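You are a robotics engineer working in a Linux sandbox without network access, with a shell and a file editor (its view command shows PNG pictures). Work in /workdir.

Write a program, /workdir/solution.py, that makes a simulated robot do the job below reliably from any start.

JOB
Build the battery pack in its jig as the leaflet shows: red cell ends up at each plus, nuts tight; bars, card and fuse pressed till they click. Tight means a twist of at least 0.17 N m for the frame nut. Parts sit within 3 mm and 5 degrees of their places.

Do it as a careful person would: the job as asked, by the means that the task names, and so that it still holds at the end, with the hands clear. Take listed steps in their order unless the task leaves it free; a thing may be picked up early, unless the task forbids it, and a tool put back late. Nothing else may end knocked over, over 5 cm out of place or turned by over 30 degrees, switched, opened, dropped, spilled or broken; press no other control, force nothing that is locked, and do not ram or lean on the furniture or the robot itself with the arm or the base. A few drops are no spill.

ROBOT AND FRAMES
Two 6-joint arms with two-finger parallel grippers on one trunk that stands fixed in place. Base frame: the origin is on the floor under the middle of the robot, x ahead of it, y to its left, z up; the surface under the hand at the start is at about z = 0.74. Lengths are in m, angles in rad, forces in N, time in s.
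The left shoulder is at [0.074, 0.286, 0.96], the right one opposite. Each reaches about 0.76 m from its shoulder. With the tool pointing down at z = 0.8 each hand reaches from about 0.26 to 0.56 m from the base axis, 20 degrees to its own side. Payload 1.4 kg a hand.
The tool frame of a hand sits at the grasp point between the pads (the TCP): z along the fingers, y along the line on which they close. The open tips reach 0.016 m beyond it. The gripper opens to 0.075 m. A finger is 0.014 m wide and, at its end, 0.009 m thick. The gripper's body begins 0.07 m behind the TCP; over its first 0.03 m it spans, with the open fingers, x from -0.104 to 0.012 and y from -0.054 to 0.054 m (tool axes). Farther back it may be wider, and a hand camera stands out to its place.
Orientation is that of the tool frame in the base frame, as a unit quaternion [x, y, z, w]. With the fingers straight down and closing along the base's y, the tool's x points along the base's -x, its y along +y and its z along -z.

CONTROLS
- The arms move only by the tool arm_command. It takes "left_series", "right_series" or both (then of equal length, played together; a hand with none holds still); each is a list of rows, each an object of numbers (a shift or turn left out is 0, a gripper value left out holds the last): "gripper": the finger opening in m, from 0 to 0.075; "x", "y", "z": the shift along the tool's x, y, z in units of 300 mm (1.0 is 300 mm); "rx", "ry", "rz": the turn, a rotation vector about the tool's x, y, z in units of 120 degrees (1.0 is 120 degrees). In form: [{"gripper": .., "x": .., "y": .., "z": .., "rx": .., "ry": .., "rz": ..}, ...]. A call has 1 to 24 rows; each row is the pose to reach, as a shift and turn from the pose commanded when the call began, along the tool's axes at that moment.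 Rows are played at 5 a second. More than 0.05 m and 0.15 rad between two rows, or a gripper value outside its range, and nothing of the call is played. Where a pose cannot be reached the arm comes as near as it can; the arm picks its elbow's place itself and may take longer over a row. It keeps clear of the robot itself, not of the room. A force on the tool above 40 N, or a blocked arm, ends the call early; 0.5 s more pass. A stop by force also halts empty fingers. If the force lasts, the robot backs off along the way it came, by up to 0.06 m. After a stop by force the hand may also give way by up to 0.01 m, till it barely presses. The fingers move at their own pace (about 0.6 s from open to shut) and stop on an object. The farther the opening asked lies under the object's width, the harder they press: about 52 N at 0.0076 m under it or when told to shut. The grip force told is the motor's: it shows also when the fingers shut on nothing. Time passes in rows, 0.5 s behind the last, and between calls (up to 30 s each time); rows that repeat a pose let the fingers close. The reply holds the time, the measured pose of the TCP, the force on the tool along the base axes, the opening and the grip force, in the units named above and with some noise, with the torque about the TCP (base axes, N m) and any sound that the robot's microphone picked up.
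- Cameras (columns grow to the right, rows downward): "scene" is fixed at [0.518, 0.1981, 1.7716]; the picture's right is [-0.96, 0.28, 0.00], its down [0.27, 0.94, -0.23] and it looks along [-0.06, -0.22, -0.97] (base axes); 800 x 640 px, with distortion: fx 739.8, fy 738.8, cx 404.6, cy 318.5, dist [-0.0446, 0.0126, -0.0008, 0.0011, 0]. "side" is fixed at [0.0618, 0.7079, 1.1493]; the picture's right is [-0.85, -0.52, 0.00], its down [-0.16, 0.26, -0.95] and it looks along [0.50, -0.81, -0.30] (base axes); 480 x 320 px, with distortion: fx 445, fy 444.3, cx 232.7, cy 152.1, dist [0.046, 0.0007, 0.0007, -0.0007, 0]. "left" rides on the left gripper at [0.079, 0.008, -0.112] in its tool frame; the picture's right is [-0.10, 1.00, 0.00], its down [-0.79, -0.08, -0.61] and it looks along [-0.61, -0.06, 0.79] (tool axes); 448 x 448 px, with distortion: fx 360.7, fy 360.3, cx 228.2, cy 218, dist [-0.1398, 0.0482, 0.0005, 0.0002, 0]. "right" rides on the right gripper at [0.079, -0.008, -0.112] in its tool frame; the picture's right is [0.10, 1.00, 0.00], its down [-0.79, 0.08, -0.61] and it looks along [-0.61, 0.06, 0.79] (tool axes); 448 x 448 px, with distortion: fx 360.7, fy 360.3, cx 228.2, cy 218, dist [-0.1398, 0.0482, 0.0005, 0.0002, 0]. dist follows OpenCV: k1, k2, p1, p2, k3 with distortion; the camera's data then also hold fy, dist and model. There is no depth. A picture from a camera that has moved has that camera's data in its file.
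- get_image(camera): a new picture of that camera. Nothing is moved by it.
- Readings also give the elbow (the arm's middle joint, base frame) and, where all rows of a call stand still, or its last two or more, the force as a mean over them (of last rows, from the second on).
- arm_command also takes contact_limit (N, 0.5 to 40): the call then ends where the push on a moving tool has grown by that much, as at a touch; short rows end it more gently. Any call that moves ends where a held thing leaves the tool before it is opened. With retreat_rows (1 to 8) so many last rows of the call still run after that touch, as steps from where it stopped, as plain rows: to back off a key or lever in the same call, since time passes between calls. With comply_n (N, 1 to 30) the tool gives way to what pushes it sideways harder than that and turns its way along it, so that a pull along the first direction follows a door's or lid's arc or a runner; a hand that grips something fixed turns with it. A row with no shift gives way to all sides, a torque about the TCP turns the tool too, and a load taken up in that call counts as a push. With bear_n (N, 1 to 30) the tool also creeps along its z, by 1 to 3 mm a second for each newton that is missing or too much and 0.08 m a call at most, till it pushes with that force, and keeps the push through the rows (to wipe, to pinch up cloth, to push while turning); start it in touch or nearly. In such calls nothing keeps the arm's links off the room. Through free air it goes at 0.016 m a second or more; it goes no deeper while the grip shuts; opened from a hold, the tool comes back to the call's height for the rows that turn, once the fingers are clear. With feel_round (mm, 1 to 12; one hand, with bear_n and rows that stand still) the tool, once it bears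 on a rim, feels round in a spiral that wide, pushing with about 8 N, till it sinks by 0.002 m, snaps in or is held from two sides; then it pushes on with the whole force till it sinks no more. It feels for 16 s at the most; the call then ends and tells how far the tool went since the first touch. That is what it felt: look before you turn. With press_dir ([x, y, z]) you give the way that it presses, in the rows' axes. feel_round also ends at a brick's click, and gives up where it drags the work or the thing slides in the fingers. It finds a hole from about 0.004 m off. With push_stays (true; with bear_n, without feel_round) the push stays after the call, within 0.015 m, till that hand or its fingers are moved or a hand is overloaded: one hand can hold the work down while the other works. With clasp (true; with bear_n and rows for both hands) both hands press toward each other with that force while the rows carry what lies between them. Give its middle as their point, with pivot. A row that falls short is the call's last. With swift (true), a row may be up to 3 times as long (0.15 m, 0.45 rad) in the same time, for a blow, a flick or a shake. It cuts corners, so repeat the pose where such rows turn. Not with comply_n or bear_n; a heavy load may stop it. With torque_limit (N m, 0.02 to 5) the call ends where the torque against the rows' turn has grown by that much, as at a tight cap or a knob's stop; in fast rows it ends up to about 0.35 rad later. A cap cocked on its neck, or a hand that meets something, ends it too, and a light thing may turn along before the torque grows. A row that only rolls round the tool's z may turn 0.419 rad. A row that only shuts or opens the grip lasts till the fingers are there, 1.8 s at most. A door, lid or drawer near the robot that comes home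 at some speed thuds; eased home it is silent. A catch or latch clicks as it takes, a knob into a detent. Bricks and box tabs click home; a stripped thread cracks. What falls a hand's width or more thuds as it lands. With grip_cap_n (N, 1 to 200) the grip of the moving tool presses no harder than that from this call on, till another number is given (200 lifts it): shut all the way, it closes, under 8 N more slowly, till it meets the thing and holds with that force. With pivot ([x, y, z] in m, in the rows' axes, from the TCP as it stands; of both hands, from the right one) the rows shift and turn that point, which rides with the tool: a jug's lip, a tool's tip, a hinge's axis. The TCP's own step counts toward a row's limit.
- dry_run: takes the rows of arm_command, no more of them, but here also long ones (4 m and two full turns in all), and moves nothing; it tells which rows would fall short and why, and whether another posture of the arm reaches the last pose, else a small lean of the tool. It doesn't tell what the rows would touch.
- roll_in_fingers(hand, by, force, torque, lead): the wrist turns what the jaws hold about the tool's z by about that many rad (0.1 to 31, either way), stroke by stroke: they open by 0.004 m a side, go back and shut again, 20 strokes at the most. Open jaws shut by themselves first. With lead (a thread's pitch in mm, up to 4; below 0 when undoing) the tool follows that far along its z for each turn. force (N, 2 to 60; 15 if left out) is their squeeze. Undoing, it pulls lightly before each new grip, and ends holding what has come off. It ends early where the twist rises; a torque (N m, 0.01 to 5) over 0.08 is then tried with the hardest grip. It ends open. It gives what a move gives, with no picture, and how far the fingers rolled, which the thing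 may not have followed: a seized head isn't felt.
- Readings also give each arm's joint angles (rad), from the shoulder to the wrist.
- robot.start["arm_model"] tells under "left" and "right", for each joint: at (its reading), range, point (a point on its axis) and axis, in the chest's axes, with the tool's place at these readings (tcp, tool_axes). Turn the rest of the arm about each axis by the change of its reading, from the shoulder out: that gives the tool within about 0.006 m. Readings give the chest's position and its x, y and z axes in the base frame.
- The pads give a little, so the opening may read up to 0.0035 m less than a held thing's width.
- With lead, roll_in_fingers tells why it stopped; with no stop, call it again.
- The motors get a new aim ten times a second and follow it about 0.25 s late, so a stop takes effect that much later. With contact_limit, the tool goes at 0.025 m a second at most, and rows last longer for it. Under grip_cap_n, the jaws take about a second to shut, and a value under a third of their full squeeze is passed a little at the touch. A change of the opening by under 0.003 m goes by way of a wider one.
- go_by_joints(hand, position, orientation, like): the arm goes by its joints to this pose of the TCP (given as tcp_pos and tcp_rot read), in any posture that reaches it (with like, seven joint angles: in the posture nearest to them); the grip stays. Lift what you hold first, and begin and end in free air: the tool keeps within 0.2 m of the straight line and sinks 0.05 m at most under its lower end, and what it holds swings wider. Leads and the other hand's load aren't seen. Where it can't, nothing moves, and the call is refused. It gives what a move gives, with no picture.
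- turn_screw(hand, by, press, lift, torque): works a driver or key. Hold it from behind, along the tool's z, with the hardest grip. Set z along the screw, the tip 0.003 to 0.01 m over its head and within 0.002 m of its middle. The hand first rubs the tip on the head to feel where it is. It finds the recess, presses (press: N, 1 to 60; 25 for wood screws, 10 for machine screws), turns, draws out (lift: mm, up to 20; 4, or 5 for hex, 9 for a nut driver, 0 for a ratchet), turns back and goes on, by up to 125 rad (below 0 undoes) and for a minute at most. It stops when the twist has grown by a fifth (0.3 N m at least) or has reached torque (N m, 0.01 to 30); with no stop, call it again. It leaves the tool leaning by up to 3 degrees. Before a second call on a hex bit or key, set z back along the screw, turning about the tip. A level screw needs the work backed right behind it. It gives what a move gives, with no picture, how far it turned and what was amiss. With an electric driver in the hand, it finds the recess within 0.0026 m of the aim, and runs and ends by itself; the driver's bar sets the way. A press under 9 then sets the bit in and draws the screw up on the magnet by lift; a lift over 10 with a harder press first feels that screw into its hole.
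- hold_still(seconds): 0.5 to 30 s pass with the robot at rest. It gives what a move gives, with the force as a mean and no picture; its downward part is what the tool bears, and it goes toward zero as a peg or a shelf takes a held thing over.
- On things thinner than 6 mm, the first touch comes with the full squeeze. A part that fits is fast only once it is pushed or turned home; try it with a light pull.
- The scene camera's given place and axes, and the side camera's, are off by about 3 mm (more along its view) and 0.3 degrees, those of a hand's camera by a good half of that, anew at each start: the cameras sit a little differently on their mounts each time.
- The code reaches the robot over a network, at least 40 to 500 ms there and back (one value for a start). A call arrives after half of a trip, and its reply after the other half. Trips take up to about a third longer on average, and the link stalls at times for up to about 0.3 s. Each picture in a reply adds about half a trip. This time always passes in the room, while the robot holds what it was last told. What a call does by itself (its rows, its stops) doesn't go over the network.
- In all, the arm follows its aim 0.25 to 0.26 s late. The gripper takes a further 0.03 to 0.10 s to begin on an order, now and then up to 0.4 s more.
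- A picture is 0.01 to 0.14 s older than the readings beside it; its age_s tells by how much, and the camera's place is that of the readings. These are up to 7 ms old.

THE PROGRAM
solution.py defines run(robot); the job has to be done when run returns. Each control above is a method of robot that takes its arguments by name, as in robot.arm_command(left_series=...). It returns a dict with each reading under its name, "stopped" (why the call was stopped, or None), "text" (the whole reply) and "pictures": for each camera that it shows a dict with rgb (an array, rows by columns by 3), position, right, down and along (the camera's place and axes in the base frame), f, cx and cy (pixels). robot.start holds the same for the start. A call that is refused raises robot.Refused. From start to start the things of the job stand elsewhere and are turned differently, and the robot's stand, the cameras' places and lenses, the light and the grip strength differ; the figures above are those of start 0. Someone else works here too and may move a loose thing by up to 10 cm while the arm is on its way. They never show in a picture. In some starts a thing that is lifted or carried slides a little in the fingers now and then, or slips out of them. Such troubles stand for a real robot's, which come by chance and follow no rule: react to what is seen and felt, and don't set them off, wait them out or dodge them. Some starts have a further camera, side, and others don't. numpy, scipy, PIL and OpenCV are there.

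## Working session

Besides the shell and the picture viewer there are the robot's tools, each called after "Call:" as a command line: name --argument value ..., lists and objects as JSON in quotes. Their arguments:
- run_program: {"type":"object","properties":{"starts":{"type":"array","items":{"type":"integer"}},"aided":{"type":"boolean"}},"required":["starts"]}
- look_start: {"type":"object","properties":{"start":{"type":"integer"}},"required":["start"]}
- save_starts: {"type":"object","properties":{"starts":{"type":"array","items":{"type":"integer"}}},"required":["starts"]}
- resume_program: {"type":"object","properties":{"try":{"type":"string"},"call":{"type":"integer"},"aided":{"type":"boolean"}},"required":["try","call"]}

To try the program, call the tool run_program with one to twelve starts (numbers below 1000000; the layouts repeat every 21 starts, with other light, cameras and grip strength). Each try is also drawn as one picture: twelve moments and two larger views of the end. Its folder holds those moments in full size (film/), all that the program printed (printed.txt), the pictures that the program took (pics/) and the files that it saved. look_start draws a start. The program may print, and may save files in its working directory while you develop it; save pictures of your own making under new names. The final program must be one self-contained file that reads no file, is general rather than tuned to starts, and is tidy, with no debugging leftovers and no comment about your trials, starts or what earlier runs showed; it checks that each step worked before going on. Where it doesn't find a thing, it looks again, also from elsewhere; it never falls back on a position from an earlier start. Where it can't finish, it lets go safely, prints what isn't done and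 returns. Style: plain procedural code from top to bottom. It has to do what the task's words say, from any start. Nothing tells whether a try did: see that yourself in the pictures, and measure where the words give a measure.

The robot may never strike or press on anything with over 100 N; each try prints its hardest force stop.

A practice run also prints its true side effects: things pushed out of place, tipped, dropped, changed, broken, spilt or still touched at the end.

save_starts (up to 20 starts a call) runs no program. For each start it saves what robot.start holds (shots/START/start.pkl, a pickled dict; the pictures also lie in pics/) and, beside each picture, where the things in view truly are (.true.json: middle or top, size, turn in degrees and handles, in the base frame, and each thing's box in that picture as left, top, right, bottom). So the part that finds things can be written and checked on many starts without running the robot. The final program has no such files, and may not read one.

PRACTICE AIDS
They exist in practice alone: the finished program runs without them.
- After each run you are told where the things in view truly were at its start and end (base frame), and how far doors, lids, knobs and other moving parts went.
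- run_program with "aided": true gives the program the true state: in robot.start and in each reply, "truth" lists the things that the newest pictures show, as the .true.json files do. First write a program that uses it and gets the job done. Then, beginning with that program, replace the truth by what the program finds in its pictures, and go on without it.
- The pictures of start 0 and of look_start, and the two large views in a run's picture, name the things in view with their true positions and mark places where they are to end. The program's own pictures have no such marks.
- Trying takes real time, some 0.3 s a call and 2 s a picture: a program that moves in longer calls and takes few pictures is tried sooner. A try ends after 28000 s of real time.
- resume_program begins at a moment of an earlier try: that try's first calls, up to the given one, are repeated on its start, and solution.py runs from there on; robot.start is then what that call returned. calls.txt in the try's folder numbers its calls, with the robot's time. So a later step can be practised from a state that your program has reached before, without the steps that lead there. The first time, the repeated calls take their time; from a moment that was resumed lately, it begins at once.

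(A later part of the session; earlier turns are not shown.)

```bash
cd /workdir; cat src/e_find.py
```

```text
# ---------------------------------------------------------------- following the parts

def is_good(result):
    return result is not None and result.support > 0.45 and result.quality > 0.8


def picture_floor(shot, thing):
    """What one picture cannot tell about a part, however many edges agree: its distance most of all."""
    ray = apply(np.linalg.inv(where(thing)), where(shot.camera)[:3, 3]) - thing.shape.middle
    pixel = length(ray) / shot.focus[0]
    root = np.zeros((6, 7))
    root[:, :6] = np.diag(pixel * np.repeat([0.2, 0.3 / thing.shape.radius], 3))
    root[:3, 6] = ray * 0.2 * pixel / thing.shape.radius
    root = adjoint(pose(thing.shape.middle)) @ root
    return root @ root.T


def fit_part(shot, thing):
    slope, floor = relative_slope(thing, shot.camera), picture_floor(shot, thing)
    result = fit(shot, placed([thing]), placed(known(thing)), slope @ world.spread @ slope.T + floor)
    if result is not None:
        result.slope, result.floor = slope, floor
    return result


def track(shot, thing):
    """Fits one part. True if it is seen in its place, False if it is missed there, None if out of sight."""
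    result = thing.result = fit_part(shot, thing)
    if result is None or result.share < 0.15:
        return None
    if is_good(result):
        correct(result.slope, result.motion, result.floor, result.weight)
        return True
    return False if result.share > 0.4 else None


def calibrate_camera(shot, arm):
    """Finds where a hand's camera sits from the outline of the fingers."""
    edges = np.array([np.r_[start + part * (end - start), (end - start) * 1.5 / length(end - start)]
                      for side in BOTH for line in [(FINGER_OUTLINE + (0, arm.gap / 2, 0)) * (1, side, 1)]
                      for start, end in zip(line, line[1:]) for part in evenly(0, 1, 1.5 / length(end - start))])
    slope, floor = relative_slope(arm, arm.camera), np.diag([0.2, 0.2, 0.4, 0.002, 0.002, 0.002]) ** 2
    view, prior = np.linalg.inv(arm.camera.local), slope @ world.spread @ slope.T + floor
    motion = rough_search(shot, view, Record(edges=edges, probes=np.zeros((0, 3)), colours=np.zeros(0)), prior)
    motion, weight, support = fine_search(shot, view, edges, prior, motion)
    if support > 0.5:
        correct(slope, motion, floor, weight)
        shot.mask = robot_mask(shot)


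def align(shot):
    """Finds roughly where the camera is from all that stands on the table."""
    things = [thing for thing in known() if thing.parent.kind != "arm"]
    slope, floor = relative_slope(things[0], shot.camera), np.diag(np.repeat([1.5, 0.006], 3) ** 2)
    result = fit(shot, placed(things), [], slope @ world.spread @ slope.T + floor)
    world.last = result
    if result is not None and result.support > 0.35:
        correct(slope, result.motion, floor, result.weight)


# ---------------------------------------------------------------- the table from above

CELL = 2
MAP_X, MAP_Y = np.arange(100, 950, CELL), np.arange(-650, 650, CELL)


def map_index(points):
    """The row and column of the table's maps at these points."""
    return (points[..., :2] - np.float32((MAP_X[0], MAP_Y[0]))) / CELL


def table_level():
    return world.table.local[2, 3]


def plan_view(shot, height):
    """For each cell of the maps, the pixel that shows it if it lies so high above the table."""
    points = lattice(MAP_X, MAP_Y, [table_level() + height]).reshape(len(MAP_X), len(MAP_Y), 3)
    local = apply(np.linalg.inv(where(shot.camera)), points)
    return np.where((length(local[..., :2]) < 1.1 * local[..., 2])[..., None], project(shot, local), -9)


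def silhouettes(shot, things, margin):
    mask = np.zeros_like(shot.mask)
    view = np.linalg.inv(where(shot.camera))
    for shape, place in placed(things):
        for corners in shape.corners:
            local = apply(view @ place, corners)
            if (length(local[:, :2]) < 1.2 * local[:, 2]).any():
                fill(mask, project(shot, local))
    return cv2.dilate(mask, np.ones((2 * margin + 1,) * 2, np.uint8))


def survey_table(shot):
    """Maps the table top, and the heights of what stands on it and is not a part of the job."""
    pixels = plan_view(shot, 0)
    in_view = sample(shot.mask, pixels, 1) == 0
    bare = in_view & (length(blur(sample(shot.tint, pixels), 1) - tint_of(TABLE_RGB)) < 0.075)
    square = np.ones((3, 3), np.uint8)
    bare = cv2.morphologyEx(np.uint8(bare), cv2.MORPH_OPEN, square)
    if world.top is None:
        _, labels, sizes, _ = cv2.connectedComponentsWithStats(bare)
        world.top = np.zeros_like(bare)
        for label in np.flatnonzero(sizes[1:, 4] > 0.1 * sizes[1:, 4].max()) + 1:
            world.top[labels == label] = 1
        fill(world.top, np.argwhere(world.top)[:, ::-1])
    behind = np.cumsum(cv2.erode(world.top, square, iterations=10), 0) > 0
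    strange = behind & in_view & (bare == 0) & (sample(silhouettes(shot, known(), 3), pixels) == 0)
    _, labels, sizes, _ = cv2.connectedComponentsWithStats(cv2.morphologyEx(np.uint8(strange), cv2.MORPH_OPEN, square))
    large = (labels > 0) & (sizes[labels, 4] * CELL ** 2 > 15000)
    ramp = LEAFLET_SLOPE * CELL * np.cumsum(np.maximum.accumulate(large, 0), 0)
    heights = np.maximum(ramp, np.where((labels > 0) & ~large, STRANGER_HEIGHT, 0))
    world.strangers = np.float32(np.where(in_view, heights, np.maximum(ramp, world.strangers)))


LEAFLET_SLOPE = 1.9
STRANGER_HEIGHT = 70


def height_map(things):
    """How high these parts reach above the table, cell by cell."""
    heights = np.zeros((len(MAP_X), len(MAP_Y)), np.float32)
    blocks = [apply(place, corners) for shape, place in placed(things) for corners in shape.corners]
    for block in sorted(blocks, key=lambda corners: corners[:, 2].max()):
        fill(heights, map_index(block)[:, ::-1], float(block[:, 2].max() - table_level()))
    return heights


def map_cells(points):
    cells = np.int32(map_index(points) + 0.5)
    return np.clip(cells[..., 0], 0, len(MAP_X) - 1), np.clip(cells[..., 1], 0, len(MAP_Y) - 1)


# ---------------------------------------------------------------- finding a part anew

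ON_END, ON_BACK, ON_FACE, ON_HEAD = (0, 0, 0), (0, 90, 0), (0, -90, 0), (180, 0, 0)
FIXED = ("jig", "cell rack", "card rack")
# The ways in which each kind may lie, the usual one first.
RESTS = {kind: [ON_END] for kind in SOLIDS} | {"fuse": [ON_BACK], "card": [ON_BACK, ON_FACE], "frame": [ON_END, ON_BACK, ON_FACE]}
RESTS |= {kind: [ON_END, ON_BACK] for kind in SOLIDS if kind.endswith(("cell", "nut", "bar"))}


def resting(shape, turn):
    """The pose of a part that is turned so (in degrees), with its middle over the origin and lying on z = 0."""
    place = pose(turn=np.array(turn) * DEG)
    low = min(apply(place, corners)[:, 2].min() for corners in shape.corners)
    return pose((*-apply(place, shape.middle)[:2], -low)) @ place


def stencil(shape, rest):
    """A part from straight above: its level, its edges and colours at about that level, and a ring round it."""
    eye = np.array([0.0, 0.0, 1e5])
    edges = facing_edges(shape, rest, eye)
    edges = edges[~is_hidden(eye, edges[:, :3], [(shape, rest)]) & (length(edges[:, 3:5]) > 0.1)]
    level = np.median(edges[:, 2])
    probes = apply(rest, shape.probes[:, :3])
    upward = (shape.probes[:, 3:] @ rest[2, :3] > 0.4) & (np.abs(probes[:, 2] - level) < 9)
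    upward &= ~is_hidden(eye, probes, [(shape, rest)])
    hull = cv2.convexHull(np.float32(apply(rest, np.vstack(shape.corners))[:, :2]))
    around = lattice(*[np.arange(low - 7, high + 7, 2.0) for low, high in zip(hull.min(0)[0], hull.max(0)[0])])
    ring = around[[2.5 < -cv2.pointPolygonTest(hull, tuple(point), True) < 7 for point in around]]
    return level, edges[np.abs(edges[:, 2] - level) < 4], probes[upward, :2], shape.colours[upward], ring


def stencil_score(image, points, weights):
    """The weighted sum of the image at these points round each cell."""
    cells = np.int32(np.round(points / CELL))
    half = np.abs(cells).max(0)
    kernel = np.zeros(2 * half + 1, np.float32)
    np.add.at(kernel, tuple((cells + half).T), weights)
    return cv2.filter2D(image, -1, kernel, borderType=cv2.BORDER_CONSTANT)


def likely_places(shot, thing, rest, count):
    """The poses in which a part that rests so is most like what the picture shows."""
    level, edges, probes, colours, ring = stencil(thing.shape, rest)
    pixels = plan_view(shot, level)
    taken = silhouettes(shot, [other for other in known(thing) if other.kind not in FIXED or thing.kind in FIXED], 0)
    free = sample(shot.mask | taken, pixels, 1) == 0
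    allowed = free & (cv2.dilate(world.top, np.ones((9, 9), np.uint8)) > 0) & (world.strangers < STRANGER_HEIGHT + 10)
    if not allowed.any():
        return []
    window = tuple(slice(max(0, k.min() - 20), k.max() + 20) for k in np.nonzero(allowed))
    pixels, free, allowed = pixels[window], free[window], allowed[window]
    field = [blur(layer * free, 0.8) for layer in cv2.split(edge_field(sample(shot.rgb, pixels)))]
    maps = {colour: sample(colour_map(shot, colour), pixels) * free for colour in set(colours)}
    main = np.bincount(colours).argmax()
    span = np.pi / 2 if thing.kind in FIXED else np.pi
    yaws = [0] if is_round(thing.kind) and abs(rest[2, 2]) > 0.9 else evenly(-span, span, max(6 / thing.shape.radius, 6 * DEG))
    best, best_yaw = np.full(free.shape, -1, np.float32), np.zeros(free.shape)
    for yaw in yaws:
        turn = pose(turn=(0, 0, yaw))[:2, :2].T
        size, angle = length(edges[:, 3:5]), 2 * (np.arctan2(edges[:, 4], edges[:, 3]) + yaw)
        score = sum(stencil_score(layer, edges[:, :2] @ turn, wave * size / size.sum())
                    for layer, wave in zip(field, (np.cos(angle), -np.sin(angle))))
        for colour, image in maps.items():
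            points = probes[colours == colour]
            weights = np.full(len(points), (0.25 + 0.25 * (colour == main) * len(maps)) / len(points) / len(maps))
            if colour == main:
                points, weights = np.vstack([points, ring]), np.r_[weights, np.full(len(ring), -0.3 / len(ring))]
            score += stencil_score(image, points @ turn, weights)
        best_yaw[score > best] = yaw
        best = np.maximum(best, score)
    best[~allowed] = -1
    places = []
    for _ in range(count):
        row, column = np.unravel_index(best.argmax(), best.shape)
        at = (MAP_X[window[0]][row], MAP_Y[window[1]][column], table_level())
        places.append((pose(at, (0, 0, best_yaw[row, column])) @ rest, level))
        cv2.circle(best, (int(column), int(row)), 6, -1, -1)
    return places


def homes_of(thing):
    """The places in the racks where such a part may stand."""
    if thing.kind.endswith("cell"):
        return [("cell rack", pose((x, y, 4.6))) for x, y in RACK_HOLES]
    return {"card": [("card rack", pose((-25, 0, 4), (0, 0.05, 0)))],
            "fuse": [("card rack", pose((29.2, 0, 5.7)))]}.get(thing.kind, [])


def first(kind):
    return next(thing for thing in world.things if thing.kind == kind)


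def guesses(shot, thing, turns):
    """Where a part may be, as (parent, pose on it, doubt, head start)."""
    for kind, local in homes_of(thing):
        rack = first(kind)
        if rack.found and all(length(offset(where(rack) @ local, where(other))[:3]) > 8 for other in known(thing, rack)):
            yield rack, local, [0.8, 0.8, 0.3, 0.02, 0.03, 0.02], 0.1
    ground, eye = height_map([other for other in known() if other.kind in FIXED]), where(shot.camera)[:3, 3]
    for turn in turns:
        for place, level in likely_places(shot, thing, resting(thing.shape, turn), 5):
            height = float(ground[map_cells(apply(place, thing.shape.middle))])
            ray = eye - place[:3, 3] - (0, 0, level)
            yield (world.table, np.linalg.inv(where(world.table)) @ pose(ray * height / ray[2]) @ place,
                   [2, 2, 0.05, 0.001, 0.001, 0.1], -0.1 * (height > 0))


def search(shot, thing, turns):
    """Looks for a part all over a picture, in each of these ways of resting."""
    thing.found, results = False, []
    for parent, local, doubt, head_start in guesses(shot, thing, turns):
        settle(thing, parent, local, doubt)
        result = fit_part(shot, thing)
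        if is_good(result) and result.share > 0.25:
            results.append((result.quality + head_start, parent, local, doubt, result))
    world.last = sorted(results, key=lambda entry: -entry[0])
    if results:
        settle(thing, *max(results, key=lambda entry: entry[0])[1:4])
        thing.found = bool(track(shot, thing))
    return thing.found
```

```bash
cd /workdir; cat src/f_plan.py
```

```text
# ---------------------------------------------------------------- grasps

PAD = 9
HOVER = 40
SLACK = 3
BAR_GRIP = (0, 15.7, (0, -8, 8), (15, 12, 9))
CELL_GRIP = (0, 17.8, (0,), (56, 50, 42))
# For each kind: the axis that the fingers close along, the width there, and where the pads
# may lie along the other level axis and along z, the best first.
GRIPS = {
    "holder": [(0, 55.6, (0, -15, 15, -30, 30, -50, 50), (11, 14))],
    "frame": [(0, 30.2, (0, -20, 20, -45, 45, -70, 70, -100, 100), (9, 11))],
    "plus cell": [CELL_GRIP],
    "minus cell": [CELL_GRIP],
    "nut": [(0, 22.8, (0,), (10, 12, 7.5))],
    "blue bar": [BAR_GRIP, (1, 39, (0, -3, 3), (15, 11))],
    "yellow bar": [(0, 15.7, (0, -12, 12, -28, 28), (15, 12, 9))],
    "red bar": [BAR_GRIP, (1, 39, (0, -3, 3), (15, 11))],
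    "card": [(1, 59.2, (0, -3, 3, -6, 6), (30, 34, 24))],
    "fuse": [(1, 28.3, (0, -3, 3, -5.5, 5.5), (22, 26))],
}


@cache
def symmetries(kind):
    """The turns about a part's z that leave it the same."""
    count = 24 if is_round(kind) else 2 if kind.endswith(("bar", "fuse")) else 1
    return np.array([pose(turn=(0, 0, 2 * np.pi * k / count)) for k in range(count)])


def hand_skin():
    """Points over a hand that grips nothing, and opens by SLACK a side: x, y, z, the way they
    move as it opens, and how much room they need (0 to 2)."""
    rows = []
    for index, block in enumerate(hand_blocks(0)):
        finger, piece = divmod(index, len(FINGER) - 1)
        side, need = (BOTH[finger], piece // 2) if finger < 2 else (0, 2)
        block = block + np.outer(side * np.where(block[:, 1] == 0, -0.5, SLACK), (0, 1, 0))
        sizes = [length(block[-1] - block[-1 - step]) for step in (4, 2, 1)]
        shares = lattice(*[np.linspace(0, 1, int(size / (5, 10, 18)[need]) + 2) for size in sizes])
        shares = shares[((shares == 0) | (shares == 1)).any(1)]
        points = np.where(lattice((0, 1), (0, 1), (0, 1)), shares[:, None], 1 - shares[:, None]).prod(2) @ block
        rows += [(*point, side, need) for point in points]
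    return np.array(rows, np.float32)


SKIN = hand_skin()
BULK = np.vstack(hand_blocks(0)[-4:])


def hand_points(tools, widths):
    tools = np.float32(tools)
    opening = np.float32(widths)[:, None] / 2 * tools[:, :3, 1]
    return SKIN[:, :3] @ tools[:, :3, :3].transpose(0, 2, 1) + tools[:, None, :3, 3] + opening[:, None] * SKIN[:, 3, None]


@cache
def grips_of(kind, askew):
    """All the poses of a hand on a part, with their widths and how poorly they hold.
    Those that are askew reach farther, but only serve to fetch the part."""
    leans = [(0, 0), *lattice(np.array([-12, -7, 7, 12]) * DEG, (0, 1.5))] if askew else [(0, 0)]
    rows = []
    for rank, (axis, width, alongs, heights) in enumerate(GRIPS[kind]):
        for sign in BOTH if len(symmetries(kind)) == 1 else (1,):
            closing = sign * np.eye(3)[axis]
            upright = pose_of_axes([np.cross(closing, (0, 0, -1)), closing, (0, 0, -1)], 0)
            for angle, along, height in lattice(np.arange(0, 360, 7.5) * DEG, alongs, heights):
                pads = pose(along * np.eye(3)[1 - axis] + (0, 0, height), closing * angle) @ upright
                cost = 2 * rank + 3 * abs(along) / max(max(alongs), 10) + abs(height - heights[0]) / 8
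                rows += [(pads @ pose(turn=(lean, 0, 0)) @ pose((0, 0, -PAD - back)), width, cost + 25 * abs(lean), lean)
                         for lean, back in leans if not lean or round(angle / DEG) % 15 == 0]
    tools, widths, costs, leans = map(np.array, zip(*rows))
    body = hand_points(tools, widths)[:, SKIN[:, 4] == 2].reshape(-1, 3)
    free = ~np.any([is_inside(solid, body, 8).reshape(len(tools), -1).any(1) for solid in shape_of(kind).solids], 0)
    return Record(tools=tools[free], widths=widths[free], costs=np.float32(costs[free]), askew=leans[free] != 0)


def room_around(*left_out):
    """Height maps of everything but these parts, each with a wider margin than the one before."""
    things = [thing for thing in known(*left_out) if thing.parent.kind != "arm"]
    heights = np.maximum(height_map(things), world.strangers)
    heights[(heights == 0) & (cv2.dilate(world.top, np.ones((9, 9), np.uint8)) == 0)] = -50
    return np.array([cv2.dilate(heights, cv2.getStructuringElement(cv2.MORPH_ELLIPSE, (2 * cells + 1,) * 2)) + above
                     for cells, above in ((0, 0.8), (1, 0.8), (2, 1.5), (4, 6), (8, 14))])


def crowding(tools, widths, room):
    """A cost for how near the hand comes to things at each pose; infinite where it would touch them."""
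    costs, need = np.zeros(len(tools)), np.int32(SKIN[:, 4])
    for start in range(0, len(tools), 100):
        batch = slice(start, start + 100)
        points = hand_points(tools[batch], widths[batch])
        rows, columns = map_cells(points)
        cells = np.ravel_multi_index((need, rows, columns), room.shape)
        for level, cost in ((2, 0.5), (1, 2.5), (0, np.inf)):
            costs[batch][(room[level:].ravel()[cells] > points[..., 2] - float(table_level())).any(1)] = cost
    return costs


def body_room(tools):
    """How far ahead of the robot's base axis the whole hand stays."""
    return (tools[..., 0, :3] @ BULK.T).min(-1) + tools[..., 0, 3]


def strain(arm, tools):
    """A cost for how near its limits the arm is at each pose; infinite beyond them."""
    joints = joints_to_reach(arm, tools)
    slack = np.minimum(joints - arm.limits[0], arm.limits[1] - joints).min(-1)
    elbow = arm.bends[2] + arm.signs[2] * (joints[..., 2] - arm.at[2])
    cost = 4 * np.exp(-slack / 0.15) + 3 * np.exp((0.25 - elbow) / 0.3) + np.maximum(180 - body_room(tools), 0) / 12
    return np.where((slack > 0.05) & (elbow > 0.25) & (body_room(tools) > 115), cost, np.inf)


# ---------------------------------------------------------------- planning a part's way

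REGRASP = 7


def station(thing, place, lift=HOVER):
    """A place of a part, with the cost of each way to hold it there (by arm, equal turn and grip)."""
    tools = (place @ symmetries(thing.kind))[:, None] @ thing.grips.tools
    pitch = np.arctan2(-tools[..., 2, 0], -tools[..., 2, 2])
    tips = tools[..., 2, 3] + FINGER[0][2] * tools[..., 2, 2] + np.abs(tools[..., 2, 1]) * thing.grips.widths / 2
    use = (np.abs(tools[..., 2, 1]) < 0.3) & (pitch > -42 * DEG) & (pitch < 70 * DEG)
    use &= tips < apply(place, thing.shape.corners[0])[:, 2].max() - 2
    costs = np.full((len(world.arms), *use.shape), np.inf, np.float32)
    for row, arm in zip(costs, world.arms):
        row[use] = np.maximum(strain(arm, tools[use]), strain(arm, raised(tools[use], lift)))
    return Record(place=place, costs=costs + np.float32((pitch / DEG - 10) / 30) ** 2, checked=False)


def check_room(thing, stop, room):
    """Adds to a station's costs how near the hand comes to other things."""
    turns, grips = np.nonzero(np.isfinite(stop.costs).any(0))
    tools = stop.place @ symmetries(thing.kind)[turns] @ thing.grips.tools[grips]
    stop.costs[:, turns, grips] += crowding(tools, thing.grips.widths[grips], room)
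    stop.checked = True
    return stop


def free_spots(thing, room):
    """Poses in which a part may be put down for a new grasp."""
    spots = [where(first(kind)) @ local for kind, local in homes_of(thing) if thing.kind == "fuse"]
    taken = (room[3] > 7) | (cv2.erode(world.top, np.ones((15, 15), np.uint8)) == 0)
    rest = resting(thing.shape, RESTS[thing.kind][0])
    corners = apply(rest, np.vstack(thing.shape.corners))
    sole = lattice(*[evenly(low - 6, high + 6, 6) for low, high in zip(corners.min(0)[:2], corners.max(0)[:2])], [0])
    centres = lattice(np.arange(260, 620, 20), np.arange(-400, 401, 20), [table_level()])
    for yaw in [0] if is_round(thing.kind) else np.arange(0, 2 * np.pi / (len(symmetries(thing.kind)) if rest[2, 2] > 0.9 else 1), 15 * DEG):
        turn = pose(turn=(0, 0, yaw))
        free = centres[~taken[map_cells(centres[:, None] + apply(turn, sole))].any(1)]
        while len(free):
            spots.append(pose(free[0]) @ turn @ rest)
            free = free[length(free - free[0]) > (50 if is_round(thing.kind) else 70)]
    return spots


def best_way(thing, start, spots, goal):
    """The cheapest way from station to station: its cost and its legs as (from, to, arm, grip)."""
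    stops = [goal, *spots]
    costs = np.array([stop.costs.min(1) for stop in stops])
    onward, holding = np.r_[0, np.full(len(spots), np.inf)], []
    for _ in range(4 if spots else 1):
        table = costs + np.float32(onward)[:, None, None]
        holding.append((table.min(0) + thing.grips.costs, table.argmin(0)))
        onward = np.r_[0, (costs[1:] + holding[-1][0]).min((1, 2)) + REGRASP]
    legs, total = [], (start.costs.min(1) + holding[-1][0]).min()
    while start is not goal and np.isfinite(total):
        value, following = holding.pop()
        arm, grip = np.unravel_index((start.costs.min(1) + value).argmin(), value.shape)
        legs.append((start, stops[following[arm, grip]], arm, grip))
        start = legs[-1][1]
    return total, legs


def is_in_reach(arm, tool):
    """Asks the robot about poses near its body, which the arm's model doesn't cover."""
    if body_room(tool) > 195:
        return True
    joints = np.linspace(joints_for(arm, arm.read), joints_to_reach(arm, tool), 5)[1:]
    rows = rows_for(arm.read, [chain(arm, angles)[0] for angles in joints])
    return "4 (" not in world.robot.dry_run(**{arm.name + "_series": rows})["text"]


def hold_at(thing, stop, arm, grip):
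    """The part's pose at a station, in the one of its equal turns that suits this grip."""
    return stop.place @ symmetries(thing.kind)[stop.costs[arm, :, grip].argmin()]


def plan(thing, seat, by_table, askew):
    """The first leg of a part's best way to its seat, or None."""
    thing.grips, room = grips_of(thing.kind, askew), room_around(thing)
    start = check_room(thing, station(thing, where(thing)), room)
    goal = check_room(thing, station(thing, seat_pose(seat), seat.depth + 20), room)
    goal.costs[..., thing.grips.askew | ((thing.grips.tools[:, 2, 2] > -0.999) & (thing.kind == "nut"))] = np.inf
    spots = [station(thing, spot) for spot in free_spots(thing, room)] if by_table else []
    for _ in range(150):
        cost, legs = best_way(thing, start, spots, goal)
        if not legs:
            break
        if [check_room(thing, stop, room) for _, stop, _, _ in legs if not stop.checked]:
            continue
        blocked = [(stop, arm, grip) for *ends, arm, grip in legs for stop in ends
                   if not is_in_reach(world.arms[arm], hold_at(thing, stop, arm, grip) @ thing.grips.tools[grip])]
        if not blocked:
            _, stop, arm, grip = legs[0]
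            turn = np.linalg.inv(start.place) @ hold_at(thing, start, arm, grip)
            base = first(seat.base) if stop is goal else world.table
            end = np.linalg.inv(where(base)) @ hold_at(thing, stop, arm, grip) @ np.linalg.inv(turn)
            return Record(cost=cost, thing=thing, arm=world.arms[arm], grip=turn @ thing.grips.tools[grip],
                          width=thing.grips.widths[grip], base=base, end=end, legs=legs)
        for stop, arm, grip in blocked:
            tools = (stop.place @ symmetries(thing.kind))[:, None] @ thing.grips.tools
            tool = hold_at(thing, stop, arm, grip) @ thing.grips.tools[grip]
            alike = (tools[..., :3, :3] * tool[:3, :3]).sum((-1, -2)) > 2.99
            stop.costs[arm][alike & (body_room(tools) < body_room(tool) + 1)] = np.inf
    return None


def choose_leg(things, seat):
    """The best next move toward a seat of any of these parts; the wider searches are made only where needed."""
    legs = []
    for by_table, askew, enough in ((False, False, 11), (True, False, np.inf), (True, True, np.inf)):
        legs += filter(None, (plan(thing, seat, by_table, askew) for thing in things))
        if any(leg.cost < enough for leg in legs):
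            return min(legs, key=lambda leg: leg.cost)
    raise Trouble(f"no grasp takes the {seat.kind} to its place")
```

```bash
cd /workdir; cat src/g_move.py src/h_seats.py src/i_look.py src/j_skills.py
```

```text
# ---------------------------------------------------------------- moving

ROW_UNITS = np.repeat([300, 120 * DEG], 3)


def act(control, **arguments):
    """Calls the robot and takes in its readings."""
    reply = getattr(world.robot, control)(**arguments)
    for arm in world.arms:
        note_pose(arm, read_pose(reply, arm.name))
        arm.gap = 1000 * reply[arm.name + "_finger_gap"]
    return reply


def rows_for(origin, readings):
    return [dict(zip(("x", "y", "z", "rx", "ry", "rz"), map(float, offset(origin, reading) / ROW_UNITS)))
            for reading in readings]


def play(arm, readings, gap=None, **options):
    """Moves a hand through poses that are given as the robot reads them."""
    for start in range(0, len(readings), 24):
        rows = rows_for(readings[start - 1] if start else arm.read, readings[start:start + 24])
        if gap is not None:
            rows[0]["gripper"] = float(np.clip(gap, 0, 75)) / 1000
        reply = act("arm_command", **{arm.name + "_series": rows}, **options)
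        if reply["stopped"]:
            break
    return reply


def between(start, end, step=35.0, turn=0.12):
    """Poses in a straight line after start and up to end."""
    motion = offset(start, end)
    count = int(max(length(motion[:3]) / step, length(motion[3:]) / turn)) + 1
    return [moved(start, motion * (k + 1) / count) for k in range(count)]


def go(arm, target, step=35.0, gap=None, **options):
    """Moves a hand straight to where it truly is at the target."""
    goal = reading_for(arm, target)
    return play(arm, between(arm.read, goal, step) + [goal], gap, **options)


def check_move(arm, reply):
    if arm.held and arm.gap < arm.held.width - 5:
        raise Trouble(f"the {arm.held.kind} slipped out of the fingers")
    if reply["stopped"]:
        raise Trouble(f"the {arm.name} arm was stopped: {reply['stopped']}")


def servo(arm, target, within, turn=0.012, tries=4):
    """Corrects a hand till its grasp point, or the foot of what it holds, is at the target.
    The joints stick a little, so the wrist is left alone once it is near enough."""
    point = arm.held.local[:3, 3] if arm.held else np.zeros(3)
    for _ in range(tries):
        shift = apply(target, point) - apply(where(arm), point)
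        if length(offset(where(arm), target)[3:]) > turn or length(shift) > 6:
            goal = reading_for(arm, target)
        elif length(shift * (1, 1, 0.6)) > within:
            joints = joints_for(arm, arm.read)
            motions = chain(arm, joints)[1][:, :3]
            joints[:3] += np.linalg.solve(motions[:3] + np.cross(motions[3:].T, apply(arm.read, point)).T, shift)
            goal = chain(arm, joints)[0]
        else:
            break
        check_move(arm, play(arm, between(arm.read, goal, 10) + [goal]))


def spaced(arm, joints, step, turn):
    """Read poses along a path of joint angles, as far apart as a row may be."""
    poses = [chain(arm, angles)[0] for angles in joints]
    motions = np.array([offset(a, b) for a, b in zip(poses, poses[1:])])
    rows = np.r_[0, np.cumsum(np.maximum(length(motions[:, :3]) / step, length(motions[:, 3:]) / turn))]
    shares = np.linspace(0, 1, int(rows[-1]) + 3)[1:]
    marks = rows[-1] * np.minimum(shares * 1.1, 0.5 + shares / 2)
    return [chain(arm, angles)[0] for angles in np.transpose([np.interp(marks, rows, angle) for angle in joints.T])]


def park_pose(arm):
    return pointing_down((200, arm.side * 520, 980), arm.side * 50 * DEG)


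def path_depth(arm, joints, room):
    """How deep the hand and its load come into the room that other things need."""
    reads = np.array([chain(arm, angles)[0] for angles in joints])
    tools = np.array([locate_hand(arm, read)[0] for read in reads])
    points = hand_points(tools, np.full(len(tools), max(arm.gap, 30)))
    if arm.held:
        load = apply(arm.held.local, arm.held.shape.edges[::3, :3])
        points = np.hstack([points, [apply(tool, load) for tool in tools]])
    body = np.minimum(body_room(reads[[0, -1]]).min(), 170) - body_room(reads)[reads[:, 2, 3] < 930].min(initial=999)
    return max((room[map_cells(points)] + table_level() - points[..., 2]).max(), body - 3)


def route(arm, target):
    """Joint angles that lead up, over everything and down to the target, by the lowest clear way."""
    start, room = where(arm), room_around()[-1]
    ends = [joints_for(arm, arm.read), joints_to_reach(arm, target)]
    drawn_in = joints_for(arm, pointing_down((330, arm.side * 300, 940)))
    shares, ways = np.linspace(0, 1, 41)[:, None], []
    for lift, pull in sorted(lattice(np.arange(0, 141, 20), (0, 0.3, 0.6, 1)), key=lambda way: way @ (1, 150)):
        level = min(start[2, 3], target[2, 3]) + lift
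        up, down = (joints_to_reach(arm, np.array([raised(end, share * max(0, level - end[2, 3])) for share in shares[::4, 0]]))
                    for end in (start, target))
        over = up[-1] + shares * (down[-1] - up[-1])
        over[:, 1:5] += pull * np.sin(np.pi * shares) * (drawn_in - over)[:, 1:5]
        over = np.clip(over, *(arm.limits + [[0.02], [-0.02]]))
        ways.append((path_depth(arm, over, room), np.vstack([ends[0], up[1:-1], over, down[-2:0:-1], ends[1]])))
        if ways[-1][0] <= 0:
            break
    return min(ways, key=lambda way: way[0])[1]


def sweep(arm, joints, gap=None):
    check_move(arm, play(arm, spaced(arm, joints, *((28, 0.11) if arm.held else (40, 0.125))), gap))


def park(arm):
    if length(where(arm)[:3, 3] - park_pose(arm)[:3, 3]) > 100:
        sweep(arm, route(arm, park_pose(arm)))


def travel(arm, target, gap=None):
    """Takes a hand to a pose in free air, with the other one out of the way."""
    for other in world.arms:
        if other is not arm:
            park(other)
    sweep(arm, route(arm, target), gap)


def set_fingers(arm, gap):
    return play(arm, [arm.read] * 3, gap)


def bear_down(arm, force, **options):
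    """Presses straight down with this force."""
    down = [-float(part) for part in where(arm)[2, :3]]
    return play(arm, [arm.read] * 10, bear_n=force, press_dir=down, **options)

# ---------------------------------------------------------------- the leaflet

def seat(kind, base, at, depth, clicks=False):
    """Where a part goes on another one, and how far it sinks into it on the way."""
    return Record(kind=kind, base=base, local=pose(at), depth=depth, clicks=clicks, thing=None)


def leaflet_steps():
    cells = [[seat(kind, "holder", (ROW, POCKETS[i], 8), 9.4) for i in pockets]
             for kind, pockets in (("plus cell", (0, 1, 4, 5)), ("minus cell", (2, 3, 6, 7)))]
    return [seat("holder", "jig", (0, 0, 10.5), 7), *cells[0], *cells[1],
            seat("frame", "holder", (ROW, 0, 60), 27),
            *[seat("nut", "holder", (ROW, y, 72.15), 14.7) for y in POSTS],
            *[seat(kind, "holder", (ROW, y, 65.85), 6.3, True)
              for kind, y in (("blue bar", -66), ("yellow bar", 0), ("red bar", 66))],
            seat("card", "holder", (-19.2, -34.3, 5), 12.4, True),
            seat("fuse", "holder", (-19.2, 49.45, 6.6), 10.8, True)]


def seat_pose(seat):
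    return where(first(seat.base)) @ seat.local

# ---------------------------------------------------------------- looking

NUDGED = [2.5, 2.5, 0.1, 0.002, 0.002, 0.08]
SLID = [2, 0.1, 2, 0.004, 0.07, 0.004]


def follow(shot, thing):
    """Tracks a part; one that is missed in its place is sought a little way round."""
    thing.seen = track(shot, thing)
    if thing.seen is False and thing.kind not in FIXED:
        before = world.spread.copy()
        loosen(thing, 2 * np.array(SLID if thing.parent.kind == "arm" else NUDGED))
        thing.seen = track(shot, thing) or False
        if not thing.seen:
            world.spread = before


def look(arm):
    """Takes a picture with a hand's camera, and fits all that it shows."""
    picture = world.robot.get_image(camera=arm.name)["pictures"][arm.name]
    note_pose(arm, camera_pose(picture) @ np.linalg.inv(arm.mount))
    shot = develop(picture, arm.camera)
    if arm.gap > 25 and not arm.held:
        calibrate_camera(shot, arm)
    slope = relative_slope(first("jig"), arm.camera)[:3]
    if np.trace(slope @ world.spread @ slope.T) > 4 ** 2:
        align(shot)
    for thing in known():
        follow(shot, thing)
    return shot


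def look_from_above():
    for arm in world.arms:
        park(arm)
    return develop(world.robot.get_image(camera="scene")["pictures"]["scene"], world.scene)


def survey():
    """Checks all parts in the scene camera's picture, and finds those that are not where they were."""
    shot = look_from_above()
    for thing in known():
        follow(shot, thing)
        thing.found = thing.seen is not False or thing.kind in FIXED
    for thing in world.things:
        if not thing.found:
            search(shot, thing, RESTS[thing.kind])
    survey_table(shot)


def set_up(robot):
    world.__dict__.update(robot=robot, state=np.zeros(STATES), spread=np.zeros((STATES, STATES)), used=0, nodes=[],
                          top=None, strangers=0, seats=leaflet_steps())
    world.table = add_node(None, pose((0, 0, 740)), [0, 0, 10, 0, 0, 0])
    world.scene = add_node(None, camera_pose(robot.start["pictures"]["scene"]), [3, 3, 5] + [0.005] * 3, balance=None)
    world.arms = [add_arm("left", 1, robot.start), add_arm("right", -1, robot.start)]
    kinds = sorted([*FIXED, *(seat.kind for seat in world.seats)], key=lambda kind: -shape_of(kind).radius)
    world.things = [add_node(world.table, np.eye(4), np.zeros(6), kind=kind, shape=shape_of(kind), found=False)
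                    for kind in sorted(kinds, key=lambda kind: kind not in FIXED)]
    for arm in world.arms:
        sweep(arm, np.linspace(joints_for(arm, arm.read), joints_for(arm, park_pose(arm)), 40), 75)
    shot = look_from_above()
    survey_table(shot)
    world.strangers *= 0
    for thing in world.things:
        search(shot, thing, RESTS[thing.kind][:thing.kind != "card"])
    survey_table(shot)


def get_bearings():
    """Lets each hand look at the table from a few sides, which tells how far off its readings are."""
    x, y, _ = where(first("jig"))[:3, 3]
    for arm in world.arms:
        for ahead, aside, height, yaw, pitch in ((0, 130, 220, -20, 0), (60, 100, 160, -80, 20), (40, 150, 140, 45, 5)):
            at = (min(x, 380) + ahead, y / 2 + arm.side * aside, table_level() + height)
            travel(arm, pointing_down(at, arm.side * yaw * DEG, pitch * DEG))
            look(arm)

# ---------------------------------------------------------------- handling a part

def pick(leg):
    arm, thing = leg.arm, leg.thing
    grip = leg.grip
    tool, wider = where(thing) @ grip, np.array([8, 4, 0])
    costs = crowding(np.array([tool] * 3), leg.width + wider, room_around(thing))
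    gap = leg.width + 2 * SLACK + wider[np.minimum(costs, 9).argmin()]
    travel(arm, raised(tool, HOVER), gap)
    loosen(thing, NUDGED if thing.parent is world.table else np.multiply(NUDGED, 0.2))
    look(arm)
    shift = offset(tool, where(thing) @ grip)
    if not thing.seen or length(shift[:3]) > 10 or length(shift[3:]) > 0.2:
        raise Trouble(f"the {thing.kind} is not where it was")
    servo(arm, raised(where(thing) @ grip, 20), 2.5, 0.03)
    look(arm)
    servo(arm, where(thing) @ grip, 0.8)
    miss = offset(where(thing) @ grip, where(arm))
    set_fingers(arm, 0)
    if abs(arm.gap + 1.5 - leg.width) > 3.5:
        set_fingers(arm, gap)
        raise Trouble(f"the fingers missed the {thing.kind}")
    settle(thing, arm, np.linalg.inv(moved(grip, miss * (1, 0, 1, 0, 1, 0))), [0.5, 0.15, 0.5, 0.01, 0.02, 0.01], (0, 0, PAD))
    arm.held, thing.width = thing, leg.width
    check_move(arm, go(arm, raised(where(arm), HOVER), 15))


def line_up(arm, base, local, depth):
    """Brings the held part to just over its place on a base, going by the hand's camera."""
    thing = arm.held

    def hand(height):
        return raised(where(base) @ local, height) @ np.linalg.inv(thing.local)

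    travel(arm, hand(depth + 20))
    loosen(thing, SLID, (0, 0, PAD))
    look(arm)
    servo(arm, hand(depth + 4), 1.5)
    loosen(thing, np.multiply(SLID, 0.3), (0, 0, PAD))
    look(arm)
    if not thing.seen:
        raise Trouble(f"the {thing.kind} is not seen in the fingers")
    servo(arm, hand(depth + 2), 0.6, 0.008, 5)
    return hand


def let_go(arm, base):
    thing, arm.held = arm.held, None
    place = where(thing)
    settle(thing, base, np.linalg.inv(where(base)) @ place, [0.7, 0.7, 0.7, 0.02, 0.02, 0.02])
    set_fingers(arm, thing.width + 2 * SLACK)
    check_move(arm, go(arm, raised(where(arm), HOVER), 15))


def put_down(leg):
    arm = leg.arm
    hand = line_up(arm, leg.base, leg.end, 0)
    servo(arm, hand(0), 0.7)
    let_go(arm, world.table)
    look(arm)


def height_over(arm, target):
    return where(arm)[2, 3] - target[2, 3]


def insert(leg, seat):
    arm, base = leg.arm, first(seat.base)
    hand = line_up(arm, base, leg.end, seat.depth)
    print("   before", six(offset(where(base) @ leg.end, where(leg.thing))), fmt(where(leg.thing)[:3, 3] - seat_pose(seat)[:3, 3]))
    if seat.kind == "holder":
        go(arm, hand(-1), 3)
    else:
        bear_down(arm, 25 if seat.clicks else 8, feel_round=3)
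    print("   after", six(offset(where(base) @ leg.end, where(leg.thing))), fmt(where(leg.thing)[:3, 3] - seat_pose(seat)[:3, 3]))
    loosen(leg.thing, SLID, (0, 0, PAD))
    look(arm)
    print("   seen", six(offset(where(base) @ leg.end, where(leg.thing))), fmt(where(leg.thing)[:3, 3] - seat_pose(seat)[:3, 3]))
    if seat.kind == "nut":
        for _ in range(4):
            reply = act("roll_in_fingers", hand=arm.name, by=12, force=15, torque=0.25, lead=1.5)
            print("   nut", fmt(where(leg.thing)[:3, 3] - seat_pose(seat)[:3, 3]))
            if "twist" in reply["text"] or reply["stopped"]:
                break
    let_go(arm, base)
    look(arm)
    print("   seated", six(offset(where(base) @ leg.end, where(leg.thing))), fmt(where(leg.thing)[:3, 3] - seat_pose(seat)[:3, 3]))


def fill_seat(seat):
    for _ in range(4):
        leg = choose_leg([thing for thing in known(*(other.thing for other in world.seats)) if thing.kind == seat.kind], seat)
        pick(leg)
        if leg.base is not world.table:
            insert(leg, seat)
            seat.thing = leg.thing
            return
        put_down(leg)
```

```bash
cd /workdir; cat dev/hooks.py dev/run1.py lg.sh sh.py lib.py; ls runs; ls runs/014_start9 | head -20; ls shots | head -50
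```

```text
import pickle,os,time,traceback
from PIL import Image
np.set_printoptions(linewidth=200,suppress=True,precision=2)
D=Record(n=0,t=0,t0=time.time(),pics=0)
def fmt(v): return '['+' '.join(f'{x:.1f}' for x in v)+']'
def six(v): return fmt(np.asarray(v)*[1,1,1,57.3,57.3,57.3])
class Spy:
    def __init__(s,r): s.r=r; s.start=r.start; s.Refused=r.Refused
    def __getattr__(s,name):
        f=getattr(s.r,name)
        def g(**k):
            r=f(**k); D.n+=1
            if 'time' in r:
                D.t=r['time']; h=k.get('hand') or ('left' if 'left_series' in k else 'right'); rows=k.get(h+'_series',[])
                std=('time','left','right','chest')
                extra=[l for l in r['text'].split('\n') if not l.startswith(std) or 'hand' in l[:12]]
                last=[rows[-1].get(c,0)*300 for c in 'xyz'] if rows else []
                a=[x for x in world.arms if x.name==h][0]
                print(f"  {D.n} t{D.t:.0f} {name[:4]} {h[0]} n{len(rows)} d{fmt(a.read[:3,:3]@last) if rows else ''} got{fmt(read_pose(r,h)[:3,3]-a.read[:3,3])} F{fmt(r[h+'_wrist_force'])} gap{r[h+'_finger_gap']*1000:.1f}",{a:b for a,b in k.items() if 'series' not in a} or '',r['stopped'] or '',*extra)
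            elif name=='dry_run': print(' ',D.n,'dry',r['text'][:100])
            return r
        return g
def draw(shot,s=2):
    im=cv2.resize(np.uint8(shot.rgb),None,fx=s,fy=s,interpolation=cv2.INTER_CUBIC)
    pl=placed(known())
    if pl:
        sg=in_sight(shot,where(shot.camera),pl,pl)
        for p in pixels_of(shot,sg.edges[:,:3]): cv2.circle(im,tuple(np.round(((p+.5)*s-.5)*16).astype(int)),9,(255,0,255),-1,cv2.LINE_AA,4)
    return im
def state():
    return {k:v for k,v in world.__dict__.items() if k not in('robot','last')}
def slim():
    for t in world.things: t.__dict__.pop('grips',None); t.__dict__.pop('result',None)
def checkpoint(extra=None):
    slim(); pickle.dump((state(),D.n,extra),open(f'ck{D.n:04d}.pkl','wb')); print('CHECKPOINT',D.n,f'real {time.time()-D.t0:.0f}s')
_develop=develop
def develop(picture,camera):
    shapes=[t.__dict__.pop('shape') for t in world.things]; slim()
    pickle.dump((picture,camera,state()),open(f'p{D.n:04d}.pkl','wb'))
    for t,s in zip(world.things,shapes): t.shape=s
    return _develop(picture,camera)
_look=look
def look(arm):
    before=where(arm); loc=[t.local for t in world.things]
    shot=_look(arm); out=[]
    for t,l in zip(world.things,loc):
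        if t.found and t.seen is not None:
            d=offset(l,t.local); big=length(d[:3])>.4 or t is arm.held
            if big or not t.seen: out.append(f"{t.kind}{'' if t.seen else '!!'} {t.result.support:.2f}/{t.result.colour:.2f}"+(six(d) if big else '') if t.result else t.kind+'!!none')
    print(f'  {D.n} look {arm.name[0]} hand',six(offset(before,where(arm))),' '.join(out))
    return shot
_pick=pick
def pick(leg):
    pit=lambda M:round(np.arctan2(-M[2,0],-M[2,2])/DEG)
    print(f"PICK {leg.thing.kind} {leg.arm.name} at{fmt(where(leg.thing)[:3,3])} cost {leg.cost:.1f} legs {len(leg.legs)} pitch {pit(where(leg.thing)@leg.grip)}/{pit(where(leg.base)@leg.end@leg.grip)} pad{fmt(apply(leg.grip,(0,0,PAD)))}")
    return _pick(leg)
def restore(robot,path):
    st,D.n,extra=pickle.load(open(path,'rb')); world.__dict__.update(st); world.robot=robot
    for t in world.things: t.shape=shape_of(t.kind)
    for s,n in zip(world.seats,leaflet_steps()): s.__dict__.update({k:v for k,v in n.__dict__.items() if k!='thing'})
    return extra
def run(robot):
    robot=Spy(robot)
    set_up(robot); get_bearings()
    print([(t.kind,t.found) for t in world.things if not t.found])
    try:
        for seat in world.seats:
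            checkpoint(); fill_seat(seat)
        checkpoint(); look_from_above()
    except Exception: traceback.print_exc(file=__import__('sys').stdout)
#!/bin/bash
# lg.sh run [from] [to]
sed -e "s/; the commanded pose is now the measured one//g; s/'press_dir': \[[^]]*\]//; s/stopped in row [0-9]* ([a-z]* hand): //g" /workdir/runs/$1/printed.txt | awk -v a=${2:-0} -v b=${3:-99999} '{ if ($1 ~ /^[0-9]+$/) n=$1+0; if (n>=a && n<=b) print }' | cut -c1-${W:-330}
# usage: sh.py run n1 n2 ... : replays the looks and draws overlays (prefix r: raw)
from lib import *
def load(run,n):
    pic,cam,st=pickle.load(open(f'/workdir/runs/{run}/p{n:04d}.pkl','rb')); world.__dict__.update(st)
    for t in world.things: t.shape=shape_of(t.kind)
    return pic,cam
def relook(run,n):
    pic,cam=load(run,n)
    class Rb:
        def get_image(s,camera): return {'pictures':{camera:pic}}
    world.robot=Rb()
    return look(cam.parent) if cam.parent else develop(pic,cam)
if __name__=='__main__':
    ims=[]
    for a in sys.argv[2:]:
        shot=relook(sys.argv[1],int(a.lstrip('r'))); s=2 if shot.camera.parent else 1
        im=cv2.resize(np.uint8(shot.rgb),None,fx=s,fy=s,interpolation=cv2.INTER_CUBIC) if a[0]=='r' else draw(shot,s)
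        if len(sys.argv)>6: im=cv2.resize(im,None,fx=.7,fy=.7,interpolation=cv2.INTER_AREA)
        cv2.putText(im,a,(5,25),0,.8,(255,255,0),2); ims.append(im)
    save(grid(ims,2 if len(ims)<5 else 3),'/workdir/v/a.png')
import pickle,time,sys,os,glob
def source(parts):
    return ''.join(open(f'/workdir/src/{p}.py').read() for p in parts)
PARTS=['a_geom','col']+sorted(os.path.basename(p)[:-3] for p in glob.glob('/workdir/src/[b-y]_*.py'))
for p in PARTS: exec(compile(open(f'/workdir/src/{p}.py').read(),p+'.py','exec'))
from PIL import Image
np.set_printoptions(linewidth=200,suppress=True,precision=2)
def save(a,p): Image.fromarray(a).save(p)
def grid(ims,n):
    h=max(i.shape[0] for i in ims); w=max(i.shape[1] for i in ims)
    out=np.zeros((h*((len(ims)+n-1)//n),w*n,3),np.uint8)
    for k,i in enumerate(ims): out[(k//n)*h:(k//n)*h+i.shape[0],(k%n)*w:(k%n)*w+i.shape[1]]=i
    return out
def getviews(run):
    L,s=pickle.load(open(f'/workdir/runs/{run}/log.pkl','rb')); V=[]
    for l in L:
        if 'pic' in l[2]:
            c=dict(l[2]['pic']); c['name']=l[1]['camera']; c['state']=l[2]['state']; V.append(c)
    return V,s
def logged(c):
    for a in world.arms:
        note_pose(a,camera_pose(c)@np.linalg.inv(a.mount) if a.name==c['name'] else read_pose(c['state'],a.name)); a.gap=1000*c['state'][a.name+'_finger_gap']
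    return develop(c,world.scene if c['name']=='scene' else [a for a in world.arms if a.name==c['name']][0].camera)
def draw(shot,s=2,extra=()):
    im=cv2.resize(np.uint8(shot.rgb),None,fx=s,fy=s,interpolation=cv2.INTER_CUBIC)
    cs,_=cv2.findContours(cv2.resize(shot.mask,None,fx=s,fy=s),cv2.RETR_LIST,cv2.CHAIN_APPROX_NONE); cv2.drawContours(im,cs,-1,(0,255,255),1)
    pl=placed(known())+list(extra)
    if pl:
        sg=in_sight(shot,where(shot.camera),pl,pl)
        for p in pixels_of(shot,sg.edges[:,:3]): cv2.circle(im,tuple(np.round(((p+.5)*s-.5)*16).astype(int)),9,(255,0,255),-1,cv2.LINE_AA,4)
    return im
def logrun(k): return getviews(f'008_start{k}' if k<12 else f'009_start{k}')
001_start0
003_start0
004_start2
005_start2
006_start2
007_start0
007_start2
007_start3
008_start0
008_start1
008_start10
008_start11
008_start2
008_start3
008_start4
008_start5
008_start6
008_start7
008_start8
008_start9
009_start12
009_start13
009_start14
009_start15
009_start16
009_start17
009_start18
009_start19
010_start0
010_start1
010_start2
011_start2
012_start2
012_start3
012_start4
013_start2
013_start3
013_start4
014_start10
014_start2
014_start9
calls.txt
ck0016.pkl
ck0036.pkl
ck0057.pkl
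ck0080.pkl
ck0104.pkl
ck0125.pkl
ck0149.pkl
ck0169.pkl
ck0190.pkl
ck0215.pkl
ck0240.pkl
ck0265.pkl
ck0287.pkl
ck0308.pkl
ck0360.pkl
ck0382.pkl
ck0411.pkl
ck0460.pkl
film
0
1
10
11
12
13
14
15
16
17
18
19
2
3
4
5
6
7
8
9
```

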